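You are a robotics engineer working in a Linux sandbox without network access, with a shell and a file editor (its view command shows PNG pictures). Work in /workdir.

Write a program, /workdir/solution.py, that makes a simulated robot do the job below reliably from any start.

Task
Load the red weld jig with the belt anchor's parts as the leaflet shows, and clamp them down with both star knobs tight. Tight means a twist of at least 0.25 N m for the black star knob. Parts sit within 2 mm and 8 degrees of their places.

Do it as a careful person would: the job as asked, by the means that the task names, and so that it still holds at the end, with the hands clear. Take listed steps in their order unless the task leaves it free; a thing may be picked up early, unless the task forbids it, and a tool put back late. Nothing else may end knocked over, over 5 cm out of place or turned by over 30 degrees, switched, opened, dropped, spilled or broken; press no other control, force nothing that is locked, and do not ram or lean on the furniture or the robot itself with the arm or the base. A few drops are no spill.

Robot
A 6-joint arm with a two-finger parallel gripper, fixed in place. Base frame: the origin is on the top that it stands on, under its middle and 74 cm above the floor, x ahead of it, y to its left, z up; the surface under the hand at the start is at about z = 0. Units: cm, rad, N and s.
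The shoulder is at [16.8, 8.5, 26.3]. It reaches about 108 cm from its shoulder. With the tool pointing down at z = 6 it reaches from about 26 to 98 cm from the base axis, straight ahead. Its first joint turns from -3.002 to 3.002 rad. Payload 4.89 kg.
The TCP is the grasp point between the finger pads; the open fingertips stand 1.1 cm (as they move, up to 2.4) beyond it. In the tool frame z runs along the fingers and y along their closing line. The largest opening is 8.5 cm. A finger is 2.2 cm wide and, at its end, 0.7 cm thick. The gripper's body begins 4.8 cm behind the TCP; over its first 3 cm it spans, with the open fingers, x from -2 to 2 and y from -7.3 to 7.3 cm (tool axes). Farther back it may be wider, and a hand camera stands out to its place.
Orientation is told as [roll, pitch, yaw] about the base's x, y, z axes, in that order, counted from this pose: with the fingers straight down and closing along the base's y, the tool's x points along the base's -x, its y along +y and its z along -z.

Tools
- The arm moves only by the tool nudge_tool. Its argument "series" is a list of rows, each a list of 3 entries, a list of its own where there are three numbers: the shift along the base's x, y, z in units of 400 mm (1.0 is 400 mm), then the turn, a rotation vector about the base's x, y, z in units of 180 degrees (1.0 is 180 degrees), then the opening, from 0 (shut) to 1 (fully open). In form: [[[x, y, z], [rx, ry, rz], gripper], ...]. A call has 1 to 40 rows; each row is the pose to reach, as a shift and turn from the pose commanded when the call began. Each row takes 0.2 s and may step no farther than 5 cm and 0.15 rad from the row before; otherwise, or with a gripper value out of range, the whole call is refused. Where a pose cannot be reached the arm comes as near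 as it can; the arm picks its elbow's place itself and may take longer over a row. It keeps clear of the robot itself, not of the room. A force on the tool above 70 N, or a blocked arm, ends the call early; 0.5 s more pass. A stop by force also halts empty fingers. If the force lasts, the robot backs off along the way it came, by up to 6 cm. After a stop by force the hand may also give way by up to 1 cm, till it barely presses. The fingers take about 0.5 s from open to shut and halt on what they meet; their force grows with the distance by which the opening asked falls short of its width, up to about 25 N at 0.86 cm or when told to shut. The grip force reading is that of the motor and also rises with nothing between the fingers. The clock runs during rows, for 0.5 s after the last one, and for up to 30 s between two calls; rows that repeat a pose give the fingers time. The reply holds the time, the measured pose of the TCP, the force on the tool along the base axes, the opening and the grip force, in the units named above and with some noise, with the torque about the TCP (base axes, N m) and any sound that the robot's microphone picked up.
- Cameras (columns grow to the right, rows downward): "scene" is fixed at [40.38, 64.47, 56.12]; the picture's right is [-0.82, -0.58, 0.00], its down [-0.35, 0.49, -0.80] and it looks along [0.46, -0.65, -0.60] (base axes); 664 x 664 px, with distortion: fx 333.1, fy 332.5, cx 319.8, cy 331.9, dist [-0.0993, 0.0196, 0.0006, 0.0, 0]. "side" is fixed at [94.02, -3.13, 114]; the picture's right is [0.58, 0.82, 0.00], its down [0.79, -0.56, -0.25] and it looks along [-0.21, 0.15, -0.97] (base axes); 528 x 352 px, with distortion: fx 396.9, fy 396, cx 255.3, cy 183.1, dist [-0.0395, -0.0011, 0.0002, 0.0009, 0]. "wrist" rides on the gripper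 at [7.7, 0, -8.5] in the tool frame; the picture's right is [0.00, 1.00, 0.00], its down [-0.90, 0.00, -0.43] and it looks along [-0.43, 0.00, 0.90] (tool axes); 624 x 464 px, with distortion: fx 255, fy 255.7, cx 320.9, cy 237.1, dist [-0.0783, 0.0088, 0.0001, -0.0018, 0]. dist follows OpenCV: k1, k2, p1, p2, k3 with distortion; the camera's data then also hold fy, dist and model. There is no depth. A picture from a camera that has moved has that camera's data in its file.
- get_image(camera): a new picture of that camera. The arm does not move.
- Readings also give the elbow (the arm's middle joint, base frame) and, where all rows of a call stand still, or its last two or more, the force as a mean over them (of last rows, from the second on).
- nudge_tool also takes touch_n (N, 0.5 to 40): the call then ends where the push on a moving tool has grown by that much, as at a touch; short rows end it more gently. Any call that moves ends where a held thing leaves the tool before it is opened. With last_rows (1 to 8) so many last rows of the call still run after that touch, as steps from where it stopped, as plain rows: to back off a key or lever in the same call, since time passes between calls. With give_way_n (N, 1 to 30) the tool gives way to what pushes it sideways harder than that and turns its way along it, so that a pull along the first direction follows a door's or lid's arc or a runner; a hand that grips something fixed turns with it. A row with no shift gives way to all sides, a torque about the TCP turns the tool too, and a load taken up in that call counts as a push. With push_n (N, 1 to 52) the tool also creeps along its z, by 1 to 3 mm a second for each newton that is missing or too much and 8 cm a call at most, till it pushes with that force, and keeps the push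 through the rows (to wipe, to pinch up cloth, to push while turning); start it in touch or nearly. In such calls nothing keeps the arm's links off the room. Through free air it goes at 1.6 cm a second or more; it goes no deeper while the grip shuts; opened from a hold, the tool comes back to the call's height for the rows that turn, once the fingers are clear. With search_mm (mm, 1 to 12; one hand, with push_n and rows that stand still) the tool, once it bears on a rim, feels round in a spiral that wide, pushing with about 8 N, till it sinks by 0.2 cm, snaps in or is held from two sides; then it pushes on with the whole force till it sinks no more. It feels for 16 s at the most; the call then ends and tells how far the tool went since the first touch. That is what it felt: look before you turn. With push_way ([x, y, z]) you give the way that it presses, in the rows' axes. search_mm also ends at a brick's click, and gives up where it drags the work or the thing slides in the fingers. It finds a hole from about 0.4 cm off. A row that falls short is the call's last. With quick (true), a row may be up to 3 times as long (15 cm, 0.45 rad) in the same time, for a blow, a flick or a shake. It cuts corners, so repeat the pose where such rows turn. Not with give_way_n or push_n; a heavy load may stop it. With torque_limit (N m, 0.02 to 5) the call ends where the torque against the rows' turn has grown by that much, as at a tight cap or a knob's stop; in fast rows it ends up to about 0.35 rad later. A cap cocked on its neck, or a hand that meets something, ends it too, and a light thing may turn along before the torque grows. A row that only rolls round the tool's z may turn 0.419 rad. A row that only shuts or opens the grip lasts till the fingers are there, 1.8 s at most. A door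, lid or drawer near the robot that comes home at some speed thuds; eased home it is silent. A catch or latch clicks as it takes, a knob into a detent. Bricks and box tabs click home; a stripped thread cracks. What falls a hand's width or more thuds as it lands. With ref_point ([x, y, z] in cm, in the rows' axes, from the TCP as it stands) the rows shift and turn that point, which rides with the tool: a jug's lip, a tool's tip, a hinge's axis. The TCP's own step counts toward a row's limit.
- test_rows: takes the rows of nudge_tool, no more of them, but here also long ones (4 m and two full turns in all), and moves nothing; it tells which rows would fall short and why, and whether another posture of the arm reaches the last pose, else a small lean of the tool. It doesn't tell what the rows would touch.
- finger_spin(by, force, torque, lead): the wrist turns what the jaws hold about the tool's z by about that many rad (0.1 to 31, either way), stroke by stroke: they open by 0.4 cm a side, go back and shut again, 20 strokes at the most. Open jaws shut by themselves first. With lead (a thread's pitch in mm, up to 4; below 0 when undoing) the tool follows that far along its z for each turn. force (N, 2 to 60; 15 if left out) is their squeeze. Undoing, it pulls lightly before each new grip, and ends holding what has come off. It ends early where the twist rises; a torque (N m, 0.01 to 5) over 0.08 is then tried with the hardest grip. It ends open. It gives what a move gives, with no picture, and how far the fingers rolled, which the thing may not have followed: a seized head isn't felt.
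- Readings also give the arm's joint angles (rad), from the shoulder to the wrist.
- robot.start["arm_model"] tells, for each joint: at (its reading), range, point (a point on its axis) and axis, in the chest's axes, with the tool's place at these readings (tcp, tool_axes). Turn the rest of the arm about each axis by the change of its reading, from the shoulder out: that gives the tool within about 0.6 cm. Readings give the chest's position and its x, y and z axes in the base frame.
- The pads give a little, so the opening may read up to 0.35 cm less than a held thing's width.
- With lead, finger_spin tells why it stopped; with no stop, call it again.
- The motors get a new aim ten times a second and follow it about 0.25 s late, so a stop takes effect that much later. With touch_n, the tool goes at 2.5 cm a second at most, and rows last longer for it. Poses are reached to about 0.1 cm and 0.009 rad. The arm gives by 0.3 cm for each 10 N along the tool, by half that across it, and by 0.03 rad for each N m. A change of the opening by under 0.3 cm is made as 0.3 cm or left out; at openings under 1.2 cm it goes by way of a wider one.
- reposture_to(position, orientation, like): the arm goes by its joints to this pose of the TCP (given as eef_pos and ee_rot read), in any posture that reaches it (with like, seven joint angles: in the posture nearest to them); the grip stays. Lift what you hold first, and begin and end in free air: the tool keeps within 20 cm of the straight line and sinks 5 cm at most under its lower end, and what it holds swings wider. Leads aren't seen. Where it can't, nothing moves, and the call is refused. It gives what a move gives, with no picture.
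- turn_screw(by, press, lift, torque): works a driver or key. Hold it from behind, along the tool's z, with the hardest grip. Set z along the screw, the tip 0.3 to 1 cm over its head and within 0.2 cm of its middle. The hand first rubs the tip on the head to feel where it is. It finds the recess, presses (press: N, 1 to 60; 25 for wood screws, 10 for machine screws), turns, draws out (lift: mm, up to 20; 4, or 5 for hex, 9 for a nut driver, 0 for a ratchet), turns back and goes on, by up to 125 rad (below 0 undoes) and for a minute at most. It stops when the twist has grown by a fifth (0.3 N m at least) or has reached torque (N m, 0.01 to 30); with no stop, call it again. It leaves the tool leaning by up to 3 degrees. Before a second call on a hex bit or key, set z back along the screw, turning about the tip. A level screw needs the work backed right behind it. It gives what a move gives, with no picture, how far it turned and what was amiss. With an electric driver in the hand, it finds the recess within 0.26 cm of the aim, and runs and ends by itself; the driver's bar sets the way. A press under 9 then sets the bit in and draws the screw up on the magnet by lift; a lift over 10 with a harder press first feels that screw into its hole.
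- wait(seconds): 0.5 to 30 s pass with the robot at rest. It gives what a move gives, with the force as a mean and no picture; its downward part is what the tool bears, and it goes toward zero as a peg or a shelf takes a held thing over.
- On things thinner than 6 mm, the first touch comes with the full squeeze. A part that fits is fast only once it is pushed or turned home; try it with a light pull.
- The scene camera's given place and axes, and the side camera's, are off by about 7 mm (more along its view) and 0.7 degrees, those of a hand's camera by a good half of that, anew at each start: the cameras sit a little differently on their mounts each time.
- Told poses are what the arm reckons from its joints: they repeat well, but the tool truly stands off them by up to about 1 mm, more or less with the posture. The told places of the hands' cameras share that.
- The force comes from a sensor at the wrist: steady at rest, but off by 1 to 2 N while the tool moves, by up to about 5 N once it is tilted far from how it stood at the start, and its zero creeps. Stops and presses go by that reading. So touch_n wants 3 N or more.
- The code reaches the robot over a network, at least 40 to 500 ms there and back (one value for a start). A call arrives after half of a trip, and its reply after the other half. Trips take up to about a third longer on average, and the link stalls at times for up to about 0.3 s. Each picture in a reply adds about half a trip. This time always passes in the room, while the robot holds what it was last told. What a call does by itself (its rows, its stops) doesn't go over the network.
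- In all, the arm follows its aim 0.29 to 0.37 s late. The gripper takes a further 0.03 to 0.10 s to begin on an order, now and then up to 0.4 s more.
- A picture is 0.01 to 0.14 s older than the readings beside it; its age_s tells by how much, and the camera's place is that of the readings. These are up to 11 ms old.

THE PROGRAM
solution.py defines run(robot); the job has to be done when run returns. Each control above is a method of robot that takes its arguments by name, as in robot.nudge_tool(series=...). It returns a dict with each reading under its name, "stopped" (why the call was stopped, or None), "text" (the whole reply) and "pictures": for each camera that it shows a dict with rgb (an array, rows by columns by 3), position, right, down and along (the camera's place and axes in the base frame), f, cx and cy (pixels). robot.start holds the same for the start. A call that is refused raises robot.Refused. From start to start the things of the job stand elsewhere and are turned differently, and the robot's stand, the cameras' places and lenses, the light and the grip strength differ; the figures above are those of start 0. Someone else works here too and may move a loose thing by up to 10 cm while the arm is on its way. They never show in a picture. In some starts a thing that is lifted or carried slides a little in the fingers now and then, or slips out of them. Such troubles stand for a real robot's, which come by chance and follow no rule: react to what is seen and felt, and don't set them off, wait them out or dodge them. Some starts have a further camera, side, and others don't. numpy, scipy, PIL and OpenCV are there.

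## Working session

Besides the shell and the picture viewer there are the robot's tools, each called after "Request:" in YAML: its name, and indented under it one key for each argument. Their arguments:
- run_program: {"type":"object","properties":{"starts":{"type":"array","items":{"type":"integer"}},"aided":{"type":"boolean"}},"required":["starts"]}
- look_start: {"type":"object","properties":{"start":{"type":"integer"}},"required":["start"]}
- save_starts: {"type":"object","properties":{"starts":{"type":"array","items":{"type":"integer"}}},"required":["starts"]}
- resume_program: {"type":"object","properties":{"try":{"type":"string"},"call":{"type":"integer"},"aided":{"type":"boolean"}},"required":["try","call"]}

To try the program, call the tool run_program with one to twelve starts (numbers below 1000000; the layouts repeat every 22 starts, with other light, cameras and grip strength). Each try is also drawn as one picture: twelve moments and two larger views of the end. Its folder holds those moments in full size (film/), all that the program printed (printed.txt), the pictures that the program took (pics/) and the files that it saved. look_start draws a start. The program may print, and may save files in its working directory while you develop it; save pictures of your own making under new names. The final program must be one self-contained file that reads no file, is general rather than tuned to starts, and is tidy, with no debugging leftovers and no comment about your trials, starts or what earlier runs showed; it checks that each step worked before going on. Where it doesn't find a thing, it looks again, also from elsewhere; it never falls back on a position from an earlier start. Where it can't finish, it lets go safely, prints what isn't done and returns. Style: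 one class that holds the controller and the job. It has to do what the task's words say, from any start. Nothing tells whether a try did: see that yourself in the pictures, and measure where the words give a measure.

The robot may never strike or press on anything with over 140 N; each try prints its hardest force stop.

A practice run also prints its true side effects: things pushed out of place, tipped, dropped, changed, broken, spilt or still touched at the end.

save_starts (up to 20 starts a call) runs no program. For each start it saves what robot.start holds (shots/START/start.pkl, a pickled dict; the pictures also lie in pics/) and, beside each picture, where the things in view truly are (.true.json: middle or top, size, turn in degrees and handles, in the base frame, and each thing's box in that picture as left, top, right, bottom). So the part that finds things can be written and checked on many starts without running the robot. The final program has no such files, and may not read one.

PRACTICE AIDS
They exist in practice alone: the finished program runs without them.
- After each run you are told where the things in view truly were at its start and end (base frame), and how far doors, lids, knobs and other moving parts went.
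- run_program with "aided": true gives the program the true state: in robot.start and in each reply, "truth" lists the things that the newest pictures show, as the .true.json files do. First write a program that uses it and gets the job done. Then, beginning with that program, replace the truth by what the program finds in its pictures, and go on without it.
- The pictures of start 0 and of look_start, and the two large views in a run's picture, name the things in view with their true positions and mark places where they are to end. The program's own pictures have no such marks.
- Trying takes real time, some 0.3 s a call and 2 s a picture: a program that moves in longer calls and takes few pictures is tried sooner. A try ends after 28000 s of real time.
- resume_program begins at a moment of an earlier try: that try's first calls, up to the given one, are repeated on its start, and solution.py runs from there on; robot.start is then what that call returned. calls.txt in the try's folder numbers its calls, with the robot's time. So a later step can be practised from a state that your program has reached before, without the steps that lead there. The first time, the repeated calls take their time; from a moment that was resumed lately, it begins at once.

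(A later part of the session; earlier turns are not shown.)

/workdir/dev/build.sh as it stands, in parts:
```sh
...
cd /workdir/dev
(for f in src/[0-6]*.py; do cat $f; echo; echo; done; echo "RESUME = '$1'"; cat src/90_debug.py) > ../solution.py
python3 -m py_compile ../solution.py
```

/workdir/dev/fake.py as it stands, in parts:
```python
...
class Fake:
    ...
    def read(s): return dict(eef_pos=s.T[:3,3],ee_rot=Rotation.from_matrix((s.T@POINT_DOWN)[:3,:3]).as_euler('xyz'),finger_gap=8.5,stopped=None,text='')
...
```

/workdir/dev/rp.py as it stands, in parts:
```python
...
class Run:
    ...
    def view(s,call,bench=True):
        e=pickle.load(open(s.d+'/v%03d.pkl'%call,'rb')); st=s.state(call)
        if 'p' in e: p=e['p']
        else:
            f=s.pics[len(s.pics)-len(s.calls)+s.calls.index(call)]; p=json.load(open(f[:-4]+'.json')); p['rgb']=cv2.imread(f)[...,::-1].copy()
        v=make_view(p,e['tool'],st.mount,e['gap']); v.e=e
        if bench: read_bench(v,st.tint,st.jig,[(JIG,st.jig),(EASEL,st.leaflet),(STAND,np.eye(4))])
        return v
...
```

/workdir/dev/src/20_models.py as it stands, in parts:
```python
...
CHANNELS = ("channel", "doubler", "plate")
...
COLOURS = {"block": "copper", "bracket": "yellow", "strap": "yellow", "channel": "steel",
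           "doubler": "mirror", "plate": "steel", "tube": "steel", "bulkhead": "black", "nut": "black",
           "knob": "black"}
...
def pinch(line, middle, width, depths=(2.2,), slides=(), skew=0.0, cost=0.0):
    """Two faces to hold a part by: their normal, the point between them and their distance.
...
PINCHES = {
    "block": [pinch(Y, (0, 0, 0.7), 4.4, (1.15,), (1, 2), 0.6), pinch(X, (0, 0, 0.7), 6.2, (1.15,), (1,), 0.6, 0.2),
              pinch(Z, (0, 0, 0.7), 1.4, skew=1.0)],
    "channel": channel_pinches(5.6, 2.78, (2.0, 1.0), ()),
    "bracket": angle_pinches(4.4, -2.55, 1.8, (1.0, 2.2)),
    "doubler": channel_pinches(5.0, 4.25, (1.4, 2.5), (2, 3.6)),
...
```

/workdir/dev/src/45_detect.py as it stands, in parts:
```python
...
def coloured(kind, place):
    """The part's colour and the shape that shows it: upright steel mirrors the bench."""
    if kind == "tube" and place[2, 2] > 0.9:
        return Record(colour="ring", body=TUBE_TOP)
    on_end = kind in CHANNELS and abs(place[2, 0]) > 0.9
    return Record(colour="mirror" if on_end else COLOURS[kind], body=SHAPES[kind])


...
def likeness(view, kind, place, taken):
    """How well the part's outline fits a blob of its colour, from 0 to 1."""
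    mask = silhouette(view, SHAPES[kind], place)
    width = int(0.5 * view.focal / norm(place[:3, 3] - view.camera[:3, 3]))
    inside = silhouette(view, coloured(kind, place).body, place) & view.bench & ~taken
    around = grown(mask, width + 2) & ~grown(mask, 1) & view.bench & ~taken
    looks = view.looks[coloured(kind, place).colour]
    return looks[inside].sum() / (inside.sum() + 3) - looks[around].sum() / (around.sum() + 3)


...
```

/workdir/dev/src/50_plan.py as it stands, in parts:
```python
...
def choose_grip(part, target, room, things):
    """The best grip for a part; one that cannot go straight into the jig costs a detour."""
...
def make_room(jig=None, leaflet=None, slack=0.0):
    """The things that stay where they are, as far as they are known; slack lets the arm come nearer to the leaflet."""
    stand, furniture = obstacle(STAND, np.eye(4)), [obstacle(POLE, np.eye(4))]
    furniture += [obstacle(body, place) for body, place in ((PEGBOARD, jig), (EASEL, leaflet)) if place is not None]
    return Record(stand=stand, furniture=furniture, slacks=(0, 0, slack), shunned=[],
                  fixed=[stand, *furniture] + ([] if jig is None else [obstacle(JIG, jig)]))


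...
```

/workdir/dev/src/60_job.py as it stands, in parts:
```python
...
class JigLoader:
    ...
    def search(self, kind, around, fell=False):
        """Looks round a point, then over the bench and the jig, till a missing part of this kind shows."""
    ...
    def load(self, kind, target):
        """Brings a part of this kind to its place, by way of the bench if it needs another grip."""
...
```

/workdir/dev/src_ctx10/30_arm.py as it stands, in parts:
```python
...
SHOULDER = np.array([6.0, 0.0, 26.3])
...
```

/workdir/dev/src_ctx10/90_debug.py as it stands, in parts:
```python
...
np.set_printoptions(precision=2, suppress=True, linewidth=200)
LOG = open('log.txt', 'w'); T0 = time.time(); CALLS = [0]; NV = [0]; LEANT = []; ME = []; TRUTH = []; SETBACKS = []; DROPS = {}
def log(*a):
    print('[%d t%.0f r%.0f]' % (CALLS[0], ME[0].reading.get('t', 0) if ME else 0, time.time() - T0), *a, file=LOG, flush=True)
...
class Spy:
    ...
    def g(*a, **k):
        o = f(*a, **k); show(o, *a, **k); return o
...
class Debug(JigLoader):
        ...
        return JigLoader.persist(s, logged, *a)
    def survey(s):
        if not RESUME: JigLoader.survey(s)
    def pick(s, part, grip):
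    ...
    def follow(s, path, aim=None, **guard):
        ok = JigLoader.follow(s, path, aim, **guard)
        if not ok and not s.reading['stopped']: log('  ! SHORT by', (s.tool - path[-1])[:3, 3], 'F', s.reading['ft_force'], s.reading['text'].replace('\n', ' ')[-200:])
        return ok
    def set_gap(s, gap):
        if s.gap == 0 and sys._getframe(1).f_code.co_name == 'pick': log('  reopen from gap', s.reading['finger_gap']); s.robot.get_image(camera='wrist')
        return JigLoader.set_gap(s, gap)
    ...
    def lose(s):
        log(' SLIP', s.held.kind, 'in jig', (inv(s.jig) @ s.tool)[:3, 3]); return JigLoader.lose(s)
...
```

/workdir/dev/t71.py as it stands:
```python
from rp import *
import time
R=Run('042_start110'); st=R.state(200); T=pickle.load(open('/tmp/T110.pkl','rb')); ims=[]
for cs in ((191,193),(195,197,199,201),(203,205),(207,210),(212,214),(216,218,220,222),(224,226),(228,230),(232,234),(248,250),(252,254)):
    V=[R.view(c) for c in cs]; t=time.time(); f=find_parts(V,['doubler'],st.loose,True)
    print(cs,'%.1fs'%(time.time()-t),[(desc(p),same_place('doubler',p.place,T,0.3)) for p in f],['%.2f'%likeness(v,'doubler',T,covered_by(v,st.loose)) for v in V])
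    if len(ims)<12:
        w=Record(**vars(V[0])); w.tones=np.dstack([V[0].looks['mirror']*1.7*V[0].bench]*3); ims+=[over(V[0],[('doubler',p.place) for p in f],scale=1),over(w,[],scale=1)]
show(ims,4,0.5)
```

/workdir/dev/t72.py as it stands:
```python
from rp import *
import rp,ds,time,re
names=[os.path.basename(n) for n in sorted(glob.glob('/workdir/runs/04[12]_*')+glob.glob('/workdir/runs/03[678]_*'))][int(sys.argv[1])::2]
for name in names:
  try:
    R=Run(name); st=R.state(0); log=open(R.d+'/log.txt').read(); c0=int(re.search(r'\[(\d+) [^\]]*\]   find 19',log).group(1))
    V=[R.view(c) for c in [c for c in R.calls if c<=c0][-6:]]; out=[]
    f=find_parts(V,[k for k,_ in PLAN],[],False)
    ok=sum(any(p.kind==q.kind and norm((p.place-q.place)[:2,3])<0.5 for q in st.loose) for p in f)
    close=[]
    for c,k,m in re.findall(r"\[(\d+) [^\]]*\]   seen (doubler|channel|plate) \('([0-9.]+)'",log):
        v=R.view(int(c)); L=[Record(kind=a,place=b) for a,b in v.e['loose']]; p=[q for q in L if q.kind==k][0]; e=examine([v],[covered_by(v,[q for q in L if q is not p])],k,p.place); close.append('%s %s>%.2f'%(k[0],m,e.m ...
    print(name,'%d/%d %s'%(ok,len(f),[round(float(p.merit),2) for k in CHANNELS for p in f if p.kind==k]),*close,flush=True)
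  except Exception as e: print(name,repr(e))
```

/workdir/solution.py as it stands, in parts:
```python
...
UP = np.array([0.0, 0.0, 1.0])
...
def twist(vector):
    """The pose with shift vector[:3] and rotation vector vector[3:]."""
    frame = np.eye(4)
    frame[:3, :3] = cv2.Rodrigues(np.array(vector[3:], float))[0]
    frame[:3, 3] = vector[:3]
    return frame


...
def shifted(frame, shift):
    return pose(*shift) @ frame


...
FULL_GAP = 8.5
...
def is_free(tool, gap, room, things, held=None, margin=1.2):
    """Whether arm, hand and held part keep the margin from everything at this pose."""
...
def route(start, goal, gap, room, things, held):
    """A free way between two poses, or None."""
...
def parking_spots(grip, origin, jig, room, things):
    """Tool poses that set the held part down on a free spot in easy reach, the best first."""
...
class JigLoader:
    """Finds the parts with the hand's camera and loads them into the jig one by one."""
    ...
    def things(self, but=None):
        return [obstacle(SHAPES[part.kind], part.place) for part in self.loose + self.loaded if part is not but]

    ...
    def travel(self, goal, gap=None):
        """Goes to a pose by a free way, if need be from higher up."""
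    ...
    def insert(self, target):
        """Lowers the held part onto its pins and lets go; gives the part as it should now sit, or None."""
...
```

```bash
cd /workdir/dev; sed -i 's/"doubler": "mirror", "plate"/"doubler": "steel", "plate"/' src/20_models.py; python3 - <<'E'
p='src/45_detect.py'; s=open(p).read()
s=s.replace('''    looks = view.looks[coloured(kind, place).colour]
    return looks[inside].sum() / (inside.sum() + 3) - looks[around].sum() / (around.sum() + 3)
''','''    colours = ("steel", "mirror") if kind in CHANNELS else (coloured(kind, place).colour,)
    return max(looks[inside].sum() / (inside.sum() + 3) - looks[around].sum() / (around.sum() + 3)
               for looks in map(view.looks.get, colours))
''')
open(p,'w').write(s)
E
export OMP_NUM_THREADS=1 OPENBLAS_NUM_THREADS=1; (timeout 550 python3 t72.py 0 > /tmp/a.txt 2>&1) & timeout 550 python3 t72.py 1 > /tmp/b.txt 2>&1; wait; cat /tmp/a.txt /tmp/b.txt > /tmp/c.txt; python3 - <<'E'
import re,numpy as np
t=open('/tmp/c.txt').read(); print(set(re.findall(r' (\d+/\d+) ',t)))
S=np.array([eval(x) for x in re.findall(r'(\[.*\])',t)]); print(S.min(0),S.mean(0))
for k in 'cdp':
    a=np.array(re.findall(k+r' ([0-9.]+)>([0-9.]+)',t),float); print(k,np.sort(a[:,0])[:4],np.sort(a[:,1])[:4],a.mean(0))
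E
python3 t71.py | cut -c1-120
```

```text
{'18/18', '19/19'}
[0.41 0.48 0.36] [0.57338983 0.56762712 0.56186441]
c [0.32 0.34 0.56 0.6 ] [0.32 0.34 0.56 0.6 ] [0.68676923 0.68676923]
d [0.36 0.39 0.5  0.54] [0.45 0.47 0.6  0.6 ] [0.69382353 0.69867647]
p [0.47 0.5  0.51 0.52] [0.47 0.5  0.51 0.52] [0.63316667 0.6335    ]
(191, 193) 0.5s [('doubler [44.1  3.9] yaw 38 down [ 1. -0. -0.] m0.55', np.True_)] ['0.93', '0.93']
(195, 197, 199, 201) 1.0s [('doubler [44.1  3.9] yaw 38 down [ 1. -0. -0.] m0.53', np.True_)] ['0.90', '0.92', '0.82', '
(203, 205) 0.6s [('doubler [44.1  3.8] yaw 38 down [ 1. -0. -0.] m0.51', np.True_)] ['0.86', '0.81']
(207, 210) 0.5s [('doubler [44.   3.8] yaw 38 down [ 1. -0. -0.] m0.46', np.True_)] ['0.57', '0.93']
(212, 214) 0.4s [('doubler [44.1  3.9] yaw 37 down [ 1. -0. -0.] m0.47', np.True_)] ['0.91', '0.90']
(216, 218, 220, 222) 1.3s [('doubler [44.   3.9] yaw 38 down [ 1. -0. -0.] m0.41', np.True_)] ['0.59', '0.87', '0.74', '
(224, 226) 0.2s [('doubler [44.  4.] yaw 36 down [ 1. -0. -0.] m0.55', np.True_)] ['0.00', '0.93']
(228, 230) 0.8s [('doubler [44.1  3.8] yaw 38 down [ 1. -0. -0.] m0.45', np.True_)] ['0.73', '0.84']
(232, 234) 0.1s [] ['0.00', '0.00']
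(248, 250) 0.0s [] ['0.00', '0.00']
(252, 254) 0.3s [('doubler [43.6  3.9] yaw 39 down [ 1. -0. -0.] m0.54', np.False_)] ['0.88', '0.00']
```

```bash
cd /workdir/runs/042_start98; sed -n '/LOAD 1 /,/LOAD 2 /p' log.txt | cut -c1-250 | grep -v "fallen\|SETBACK\|let go"; sed -n '/LOAD 4 /,/LOAD 5 /p' log.txt | cut -c1-220 | grep -v "SETBACK\|guarded"
```

```text
[37 t93 r140] LOAD 1 block
[37 t93 r140]  pick block [77.85 64.83] lean 31 w 4.4 skew -0.6 gap 8.5 cost 9.0 lee 2.5 park
[39 t99 r148]   seen block ('0.90', array([0.09, 0.09]), np.float64(-0.0))
[41 t101 r152]   guarded end F [0.2, 0.5, -0.2] gap 8.51
[44 t108 r158]   ! nudge_tool eef_pos: [75.8, 60.75, 6.55] ft_force: [0.0, 0.1, -0.7] ft_torque: [0.04, -0.03, 0.01] finger_gap: 0.0 finger_force: 18.8 stopped in row 6: the held thing left the tool
[44 t110 r158]  SLIP block in jig [41.63 19.75  6.55]
[54 t133 r196]   find ['block'] -> [('block', [77.3, 65.7], 0.84)]
[54 t133 r196]  pick block [77.33 65.74] lean 31 w 4.4 skew -0.6 gap 8.5 cost 8.8 lee 2.6 park
[56 t150 r209]   seen block ('0.73', array([-0.01, -0.03]), np.float64(-0.2))
[58 t152 r213]   guarded end F [0.3, 0.3, 0.0] gap 8.51
[61 t160 r218]   ! nudge_tool eef_pos: [74.84, 61.8, 6.42] ft_force: [0.5, 0.7, -0.8] ft_torque: [-0.01, 0.01, -0.01] finger_gap: 0.0 finger_force: 20.6 stopped in row 6: the held thing left the tool
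[61 t162 r218]  SLIP block in jig [41.7  21.17  6.42]
[71 t189 r252]   find ['block'] -> [('block', [76.9, 66.5], 0.85)]
[71 t189 r253]  pick block [76.89 66.5 ] lean 31 w 4.4 skew -0.6 gap 8.5 cost 8.9 lee 2.6 park
[73 t204 r264]   seen block ('0.90', array([0.07, 0.05]), np.float64(-0.2))
[75 t207 r268]   guarded end F [0.3, 0.6, 0.1] gap 8.51
[76 t213 r270]   ! SHORT by [ 0.02 -0.01  0.54] F [0.5, -2.4, 7.5] bow: [39.21, 22.6, 40.29] joints allow a turn about the tool's z of: [3.142, -2.793] chest position: [-0.01, -0.01, 26.31] chest axes: [[1.0, 0.0, 0.0002], [0.0, 1.0, 0.0002], [-0.000
[78 t214 r273]   ! nudge_tool eef_pos: [74.6, 62.93, 5.88] ft_force: [0.3, 0.7, -0.3] ft_torque: [-0.03, 0.02, -0.01] finger_gap: 0.0 finger_force: 20.9 stopped in row 5: the held thing left the tool
[78 t216 r273]  SLIP block in jig [42.33 22.14  5.88]
[88 t237 r305]   find ['block'] -> [('block', [76.8, 67.0], 0.89)]
[88 t237 r306]  pick block [76.79 67.  ] lean 31 w 4.4 skew -0.4 gap 7.5 cost 8.7 lee 2.5 park
[90 t254 r317]   seen block ('0.73', array([ 0.03, -0.09]), np.float64(-0.3))
[92 t256 r320]   guarded end F [-0.1, 0.2, -0.5] gap 7.52
[95 t263 r325]   ! nudge_tool eef_pos: [72.92, 61.83, 9.41] ft_force: [0.4, 0.3, -0.9] ft_torque: [0.04, 0.0, -0.01] finger_gap: 3.59 finger_force: 0.1 stopped in row 8: the held thing left the tool
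[95 t265 r325]  SLIP block in jig [40.36 22.55  9.41]
[105 t293 r360]   find ['block'] -> [('block', [75.8, 65.6], 0.84)]
[105 t293 r361]  pick block [75.83 65.58] lean 31 w 4.4 skew 0.0 gap 6.2 cost 5.9 lee 2.8 direct
[107 t310 r373]   seen block ('0.76', array([ 0.  , -0.01]), np.float64(-0.3))
[109 t312 r377]   guarded end F [0.2, 0.4, -0.4] gap 6.23
[112 t322 r385]  picked gap 4.41 F [0.2, 0.5, -4.0]
[114 t329 r397]   hold block sup 0.75 d [0.09 0.1  0.01] [-0. -0. -0.] gap 4.41
[114 t329 r397]   jig [-0.01  0.04  0.03] [ 0.  0. -0.]
[116 t331 r410]   guarded end F [-0.8, -0.9, 2.8] gap 4.41
[116 t338 r410]   lower True calls 1 left 0.04 aside [-0.02 -0.03]
[119 t342 r415]   jig [-0.03  0.04  0.04] [ 0.  0. -0.]
[119 t342 r415]   seat block [-0.02 -0.04 -0.03] yaw -0.6 sup 0.93
[119 t342 r416] LOAD 2 channel
[147 t408 r486] LOAD 4 bracket
[147 t408 r486]  pick bracket [83.85 47.26] lean 38 w 0.2 skew 0.0 gap 2.0 cost 2.2 lee 4.6 direct
[149 t413 r492]   seen bracket ('0.82', array([0.03, 0.1 ]), np.float64(-0.3))
[154 t421 r501]   ! nudge_tool eef_pos: [84.05, 41.47, 11.61] ft_force: [-0.1, 0.6, -1.3] ft_torque: [0.05, -0.04, -0.01] finger_gap: 0.0 finger_force: 20.9 stopped in row 8: the held thing left the tool
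[154 t424 r501]  SLIP bracket in jig [33.83  0.28 11.61]
[154 t424 r501]   let go at [33.61  2.78  6.  ] [-0.4 -0.3 23.5] F [-0.1, 0.6, -1.3] gap 0.0
[164 t445 r539]   fallen bracket views 4 merit 0.78 mid [37.55 -0.09  2.18] down [ 0.01 -1.    0.  ] perched False truth []
[164 t445 r543]   find ['bracket'] -> [('bracket', [85.1, 44.7], 0.72, 'DOWN', [-0.0, -1.0, -0.0])]
[164 t445 r547]  pick bracket [85.11 44.66] lean 45 w 0.2 skew 0.0 gap 2.0 cost 8.8 lee 4.7 park
[166 t466 r563]   seen bracket ('0.78', array([-0.  ,  0.13]), np.float64(0.0))
[171 t477 r574]  picked gap 0.25 F [-0.2, 0.4, -1.9]
[171 t477 r574]  park
[174 t495 r607]   let go at [20.91 -7.01  2.16] [ 9.4 89.8 -9.5] F [1.1, -0.8, 0.7] gap 3.0
[180 t506 r621]   find ['bracket'] -> [('bracket', [80.0, 27.3], 0.67, 'DOWN', [1.0, -0.0, -0.0])]
[180 t506 r628]  pick bracket [79.99 27.25] lean 38 w 0.2 skew 1.0 gap 5.7 cost 13.3 lee 3.0 park
[182 t520 r640]   seen bracket ('0.73', array([-0.07, -0.22]), np.float64(-0.1))
[186 t528 r647]   reopen from gap 0.0
[193 t539 r661]   find ['bracket', 'bulkhead', 'nut'] -> [('nut', [76.2, 33.2], 0.77), ('bulkhead', [85.3, 35.9], 0.72), ('bracket', [80.7, 29.1], 0.6, 'DOWN', [1.0, -0.0, -0.0])]
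[193 t539 r669]  pick bracket [80.72 29.14] lean 38 w 0.2 skew 1.0 gap 5.7 cost 17.1 lee 2.6 park
[195 t551 r677]   seen bracket ('0.73', array([-0.03, -0.09]), np.float64(0.2))
[195 t551 r688]  pick bracket [80.69 29.04] lean 38 w 0.2 skew 1.0 gap 5.7 cost 15.7 lee 2.5 park
[197 t561 r695]   seen bracket ('0.72', array([0.  , 0.02]), np.float64(0.0))
[201 t570 r700]   reopen from gap 0.0
[208 t581 r714]   find ['bracket', 'bulkhead', 'nut', 'knob'] -> [('nut', [76.2, 33.2], 0.78), ('bulkhead', [85.3, 35.9], 0.74), ('knob', [94.7, 36.6], 0.76), ('bracket', [81.4, 30.7], 0.6, 'DOWN', [1.0, -0.0, -0.0])]
[208 t581 r721]  pick bracket [81.39 30.68] lean 0 w 0.2 skew 0.0 gap 2.0 cost 32.0 lee 5.1 park
[210 t594 r730]   seen bracket ('0.69', array([-0.02,  0.1 ]), np.float64(-1.0))
[215 t606 r738]  picked gap 0.25 F [0.5, -0.1, -1.5]
[215 t606 r738]  park
[218 t625 r774]   ! nudge_tool eef_pos: [82.86, 27.5, 5.34] ft_force: [0.3, -0.2, 0.0] ft_torque: [0.09, 0.06, 0.0] finger_gap: 0.25 finger_force: 20.4 stopped in row 12: TOUCH
[218 t628 r774]   let go at [20.31 -7.33  2.97] [-18.5  88.7  18.2] F [0.3, -0.2, 0.0] gap 3.0
[224 t639 r784]   find ['bracket'] -> [('bracket', [79.8, 26.7], 0.59, 'DOWN', [1.0, -0.0, -0.0])]
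[224 t639 r792]  pick bracket [79.82 26.72] lean 38 w 0.2 skew 0.8 gap 4.4 cost 9.0 lee 4.3 park
[226 t654 r801]   seen bracket ('0.56', array([-0.02, -0.13]), np.float64(-0.2))
[231 t666 r813]  picked gap 0.25 F [0.8, -0.8, 0.1]
[231 t666 r813]  park
[234 t672 r823]   ! nudge_tool eef_pos: [82.29, 23.48, 4.87] ft_force: [-0.2, 1.3, -0.7] ft_torque: [0.1, -0.08, -0.06] finger_gap: 0.25 finger_force: 20.4 stopped in row 14: TOUCH
[234 t676 r823]   let go at [21.86 -7.66  0.44] [ 0.2  0.  23.6] F [-0.2, 1.3, -0.7] gap 5.4
[240 t686 r835]   find ['bracket'] -> [('bracket', [81.1, 27.4], 0.74)]
[240 t686 r835]  pick bracket [81.12 27.43] lean 0 w 0.2 skew 0.0 gap 2.0 cost 0.5 lee 5.3 direct
[242 t692 r840]   seen bracket ('0.75', array([-0.04,  0.04]), np.float64(1.0))
[247 t703 r849]  picked gap 0.25 F [0.3, -0.2, -1.4]
[249 t706 r854]   hold bracket sup 0.77 d [0.13 0.03 0.49] [ 0.  -1.1  0.3] gap 0.25
[251 t708 r858]   hold bracket sup 0.72 d [ 0. -0.  0.] [ 0. -0.  0.] gap 0.25
[251 t708 r858]   jig [0.02 0.01 0.01] [0. 0. 0.]
[253 t717 r865]   lower True calls 1 left 0.05 aside [-0.06  0.01]
[253 t717 r865]   let go at [6.99 5.4  3.04] [-0.2 -0.3 -0. ] F [0.4, -0.7, 2.1] gap 1.4
[256 t722 r870]   jig [-0.01  0.01  0.  ] [ 0.  0. -0.]
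[256 t722 r870]   seat bracket [-0.01  0.05  0.01] yaw 0.8 sup 0.80
[256 t722 r870] LOAD 5 doubler
```

```bash
cd /workdir/runs; python3 - <<'E'
import glob,re,collections
C=collections.defaultdict(list)
for f in sorted(glob.glob('0[234]*/log.txt')):
    L=open(f).read().split('\n')
    for i,l in enumerate(L):
        m=re.search(r' pick (\w+) .* lean (\d+) w ([\d.]+) skew (-?[\d.]+) gap ([\d.]+)',l)
        if m and float(m[4])!=0:
            out='?'
            for k in L[i+1:i+9]:
                if 'picked gap' in k: out='ok'+k.split('gap ')[1].split()[0]; break
                if 'SLIP' in k: out='SLIP'; break
                if 'reopen' in k: out='reopen'+k.split()[-1]; break
                if 'SETBACK' in k: out='sb'; break
            if out=='sb': continue
            C[m[1],m[3],m[2],abs(float(m[4]))].append(out+('(%s)'%f.split('/')[0] if out[0]!='o' else ''))
for k in sorted(C): print(k,' '.join(C[k])[:230])
E
```

```text
('block', '4.4', '31', 0.4) SLIP(042_start98)
('block', '4.4', '31', 0.6) SLIP(035_start54) SLIP(038_start76) SLIP(042_start98) SLIP(042_start98) SLIP(042_start98)
('block', '6.2', '0', 0.2) ok6.2
('block', '6.2', '24', 0.2) reopen0.0(036_start52) ok6.21 ok6.19 ok6.24
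('bracket', '0.2', '17', 0.4) ok0.24 ok0.24 ok0.22
('bracket', '0.2', '17', 0.6) ok0.23 ok0.24 ok0.24 ok0.23
('bracket', '0.2', '17', 0.8) ok0.25
('bracket', '0.2', '24', 0.2) SLIP(041_start84)
('bracket', '0.2', '24', 0.4) ok0.23 ok0.25 ok0.24
('bracket', '0.2', '24', 0.6) ok0.24
('bracket', '0.2', '24', 0.8) ok0.24 ok0.24
('bracket', '0.2', '31', 0.2) ok0.24 ok0.24
('bracket', '0.2', '31', 0.8) ok0.24 ok0.23 ok0.24 ok0.24
('bracket', '0.2', '38', 0.4) SLIP(037_start68) ok0.25
('bracket', '0.2', '38', 0.8) ok0.24 ok0.25
('bracket', '0.2', '38', 1.0) ok0.23 reopen0.0(042_start98) reopen0.0(042_start98)
('bracket', '0.2', '45', 0.6) ok0.24
('bracket', '0.2', '45', 1.0) ok0.24 ok0.24
('bulkhead', '0.2', '17', 0.8) ok0.24 ok0.23 ok0.25
('bulkhead', '0.2', '24', 0.4) ok0.24
('bulkhead', '0.2', '24', 1.0) ok0.26 ok0.25
('bulkhead', '0.2', '31', 0.8) ok0.23 ok0.25
('bulkhead', '0.2', '38', 0.6) SLIP(041_start86)
('bulkhead', '0.2', '45', 0.4) ok0.24
('bulkhead', '0.2', '9', 0.2) ok0.24 ok0.24
('doubler', '5.0', '17', 0.6) ok4.99
('doubler', '5.0', '38', 0.6) ok5.04 ok5.16 ok5.05
('knob', '3.7', '0', 0.4) ok4.14 ok4.14 ok4.16 ok4.2
('knob', '3.7', '31', 0.2) ok4.01
('nut', '1.9', '0', 0.2) ok1.94 ok1.88 ok1.92 ok1.92
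('nut', '1.9', '0', 0.4) ok1.89
('nut', '1.9', '0', 0.6) ok2.62 ok2.59 ok2.6 ok2.65
('nut', '1.9', '31', 0.4) ok1.9 ok1.92 ok1.92
('nut', '1.9', '38', 0.6) ok2.64 SLIP(041_start87)
('nut', '1.9', '45', 0.2) ok1.9 ok1.92 ok1.87 ok1.87
('nut', '1.9', '45', 0.4) ok1.92 ok1.92 ok1.94
('plate', '0.2', '52', 1.0) ok0.25 ok0.24 ok0.24
('strap', '2.2', '45', 0.4) ok2.2
('strap', '2.2', '52', 0.4) ok2.19 ok2.21
```

```bash
cd /workdir/dev; cat > t73.py <<'E'
exec(open('plan2.py').read().split("if __name__")[0])
n=0
for f in sorted(glob.glob('synth/*.pkl')+glob.glob('worlds/*.pkl'))[int(sys.argv[1])::2]:
    w=pickle.load(open(f,'rb')); jig=w['jig']; J=inv(jig); room=make_room(jig,w['leaflet']); bare=make_room(jig)
    for k,p in w['parts']:
        if k!='block': continue
        part=Record(kind=k,place=p); out=[]
        for sk in (0.2,0.6):
            PINCHES['block'][0].skew=sk; g=choose_grip(part,None,room,[]); out.append(g)
            if g: break
        n+=1
        if not out[0]:
            PINCHES['block'][0].skew=0.2; b=choose_grip(part,None,bare,[]); s=choose_grip(part,None,make_room(jig,w['leaflet'],2.4),[])
            print(f,J[:2,3].round(),(J@p)[:2,3].round(),'r%.0f'%norm(p[:2,3]-SHOULDER[:2]),'0.6:',out[1] and out[1].skew,'bare',bool(b),'slack',bool(s),flush=True)
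print(n)
E
export OMP_NUM_THREADS=1 OPENBLAS_NUM_THREADS=1; (timeout 550 python3 t73.py 0 > /tmp/a.txt 2>&1) & timeout 550 python3 t73.py 1 > /tmp/b.txt 2>&1; wait; cat /tmp/a.txt /tmp/b.txt
```

```text
synth/0.pkl [-60.  15.] [-34.  26.] r23 0.6: None bare True slack False
synth/16.pkl [-60.  31.] [ 38. -12.] r101 0.6: None bare True slack True
synth/32.pkl [-55.  31.] [44. -1.] r99 0.6: -0.4 bare True slack True
synth/52.pkl [55. 31.] [33. 20.] r22 0.6: None bare True slack False
synth/81.pkl [-45.  26.] [39.  8.] r81 0.6: None bare True slack True
worlds/10.pkl [-55.  30.] [46. 21.] r97 0.6: -0.6000000000000001 bare True slack True
182
synth/146.pkl [-55.  31.] [46. 22.] r97 0.6: None bare True slack True
synth/24.pkl [55. 31.] [-47.  17.] r102 0.6: None bare True slack False
synth/44.pkl [ 60. -14.] [-45.  21.] r105 0.6: None bare True slack False
synth/48.pkl [60. 26.] [28. 25.] r28 0.6: 0.6000000000000001 bare True slack True
synth/64.pkl [-60.  31.] [44. -5.] r104 0.6: None bare True slack False
synth/93.pkl [55. 31.] [-44.  19.] r99 0.6: None bare True slack True
worlds/19.pkl [-55.  30.] [ 38. -17.] r99 0.6: None bare True slack True
182
```

```bash
cd /workdir/dev; python3 - <<'E'
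p='src/20_models.py'; s=open(p).read()
s=s.replace('''    "block": [pinch(Y, (0, 0, 0.7), 4.4, (1.15,), (1, 2), 0.6), pinch(X, (0, 0, 0.7), 6.2, (1.15,), (1,), 0.6, 0.2),''','''    "block": [pinch(Y, (0, 0, 0.7), 4.4, (1.15,), (1, 2), 0.2), pinch(X, (0, 0, 0.7), 6.2, (1.15,), (1,), 0.2, 0.2),''')
open(p,'w').write(s)
p='src/90_debug.py'; s=open(p).read()
s=s.replace("DROPS = {}\n","DROPS = {}; TOPPLE = []\n")
s=s.replace('''    def survey(s):
''','''    def insert(s, target):
        if len(s.loaded) not in TOPPLE: return JigLoader.insert(s, target)
        TOPPLE.remove(len(s.loaded)); g = s.held; rng = np.random.default_rng(int(abs(s.jig[0, 3]) * 1e4) + len(s.loaded))
        for tool in islice(parking_spots(g, s.tool[:3, 3], s.jig, s.room, s.things()), 40):
            part = shifted(tool, UP * rng.uniform(9, 12)) @ g.hold
            turn = [rng.choice([-1, 1]) * rng.uniform(0.7, 1.15), rng.uniform(-0.3, 0.3), 0]
            goal = part @ twist([0, 0, 0, *turn]) @ inv(g.hold)
            if is_free(goal, FULL_GAP, s.room, s.things(), g, 2.0) and route(s.tool, goal, g.width, s.room, s.things(), g): break
        log(' TOPPLE', g.kind, np.round(turn, 2)); s.travel(goal)
        s.held = None; s.set_gap(FULL_GAP); s.follow([s.tool] * 3); s.set_gap(0.0); s.held = g; s.lose()
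    def survey(s):
''')
open(p,'w').write(s)
E
./build.sh; sed -i 's/TOPPLE = \[\]/TOPPLE = [5, 14]/' ../solution.py; grep -n "TOPPLE = " ../solution.py; python3 -m py_compile ../solution.py
```

```text
2018:LOG = open('log.txt', 'w'); T0 = time.time(); CALLS = [0]; NV = [0]; LEANT = []; ME = []; TRUTH = []; SETBACKS = []; DROPS = {}; TOPPLE = [5, 14]
```

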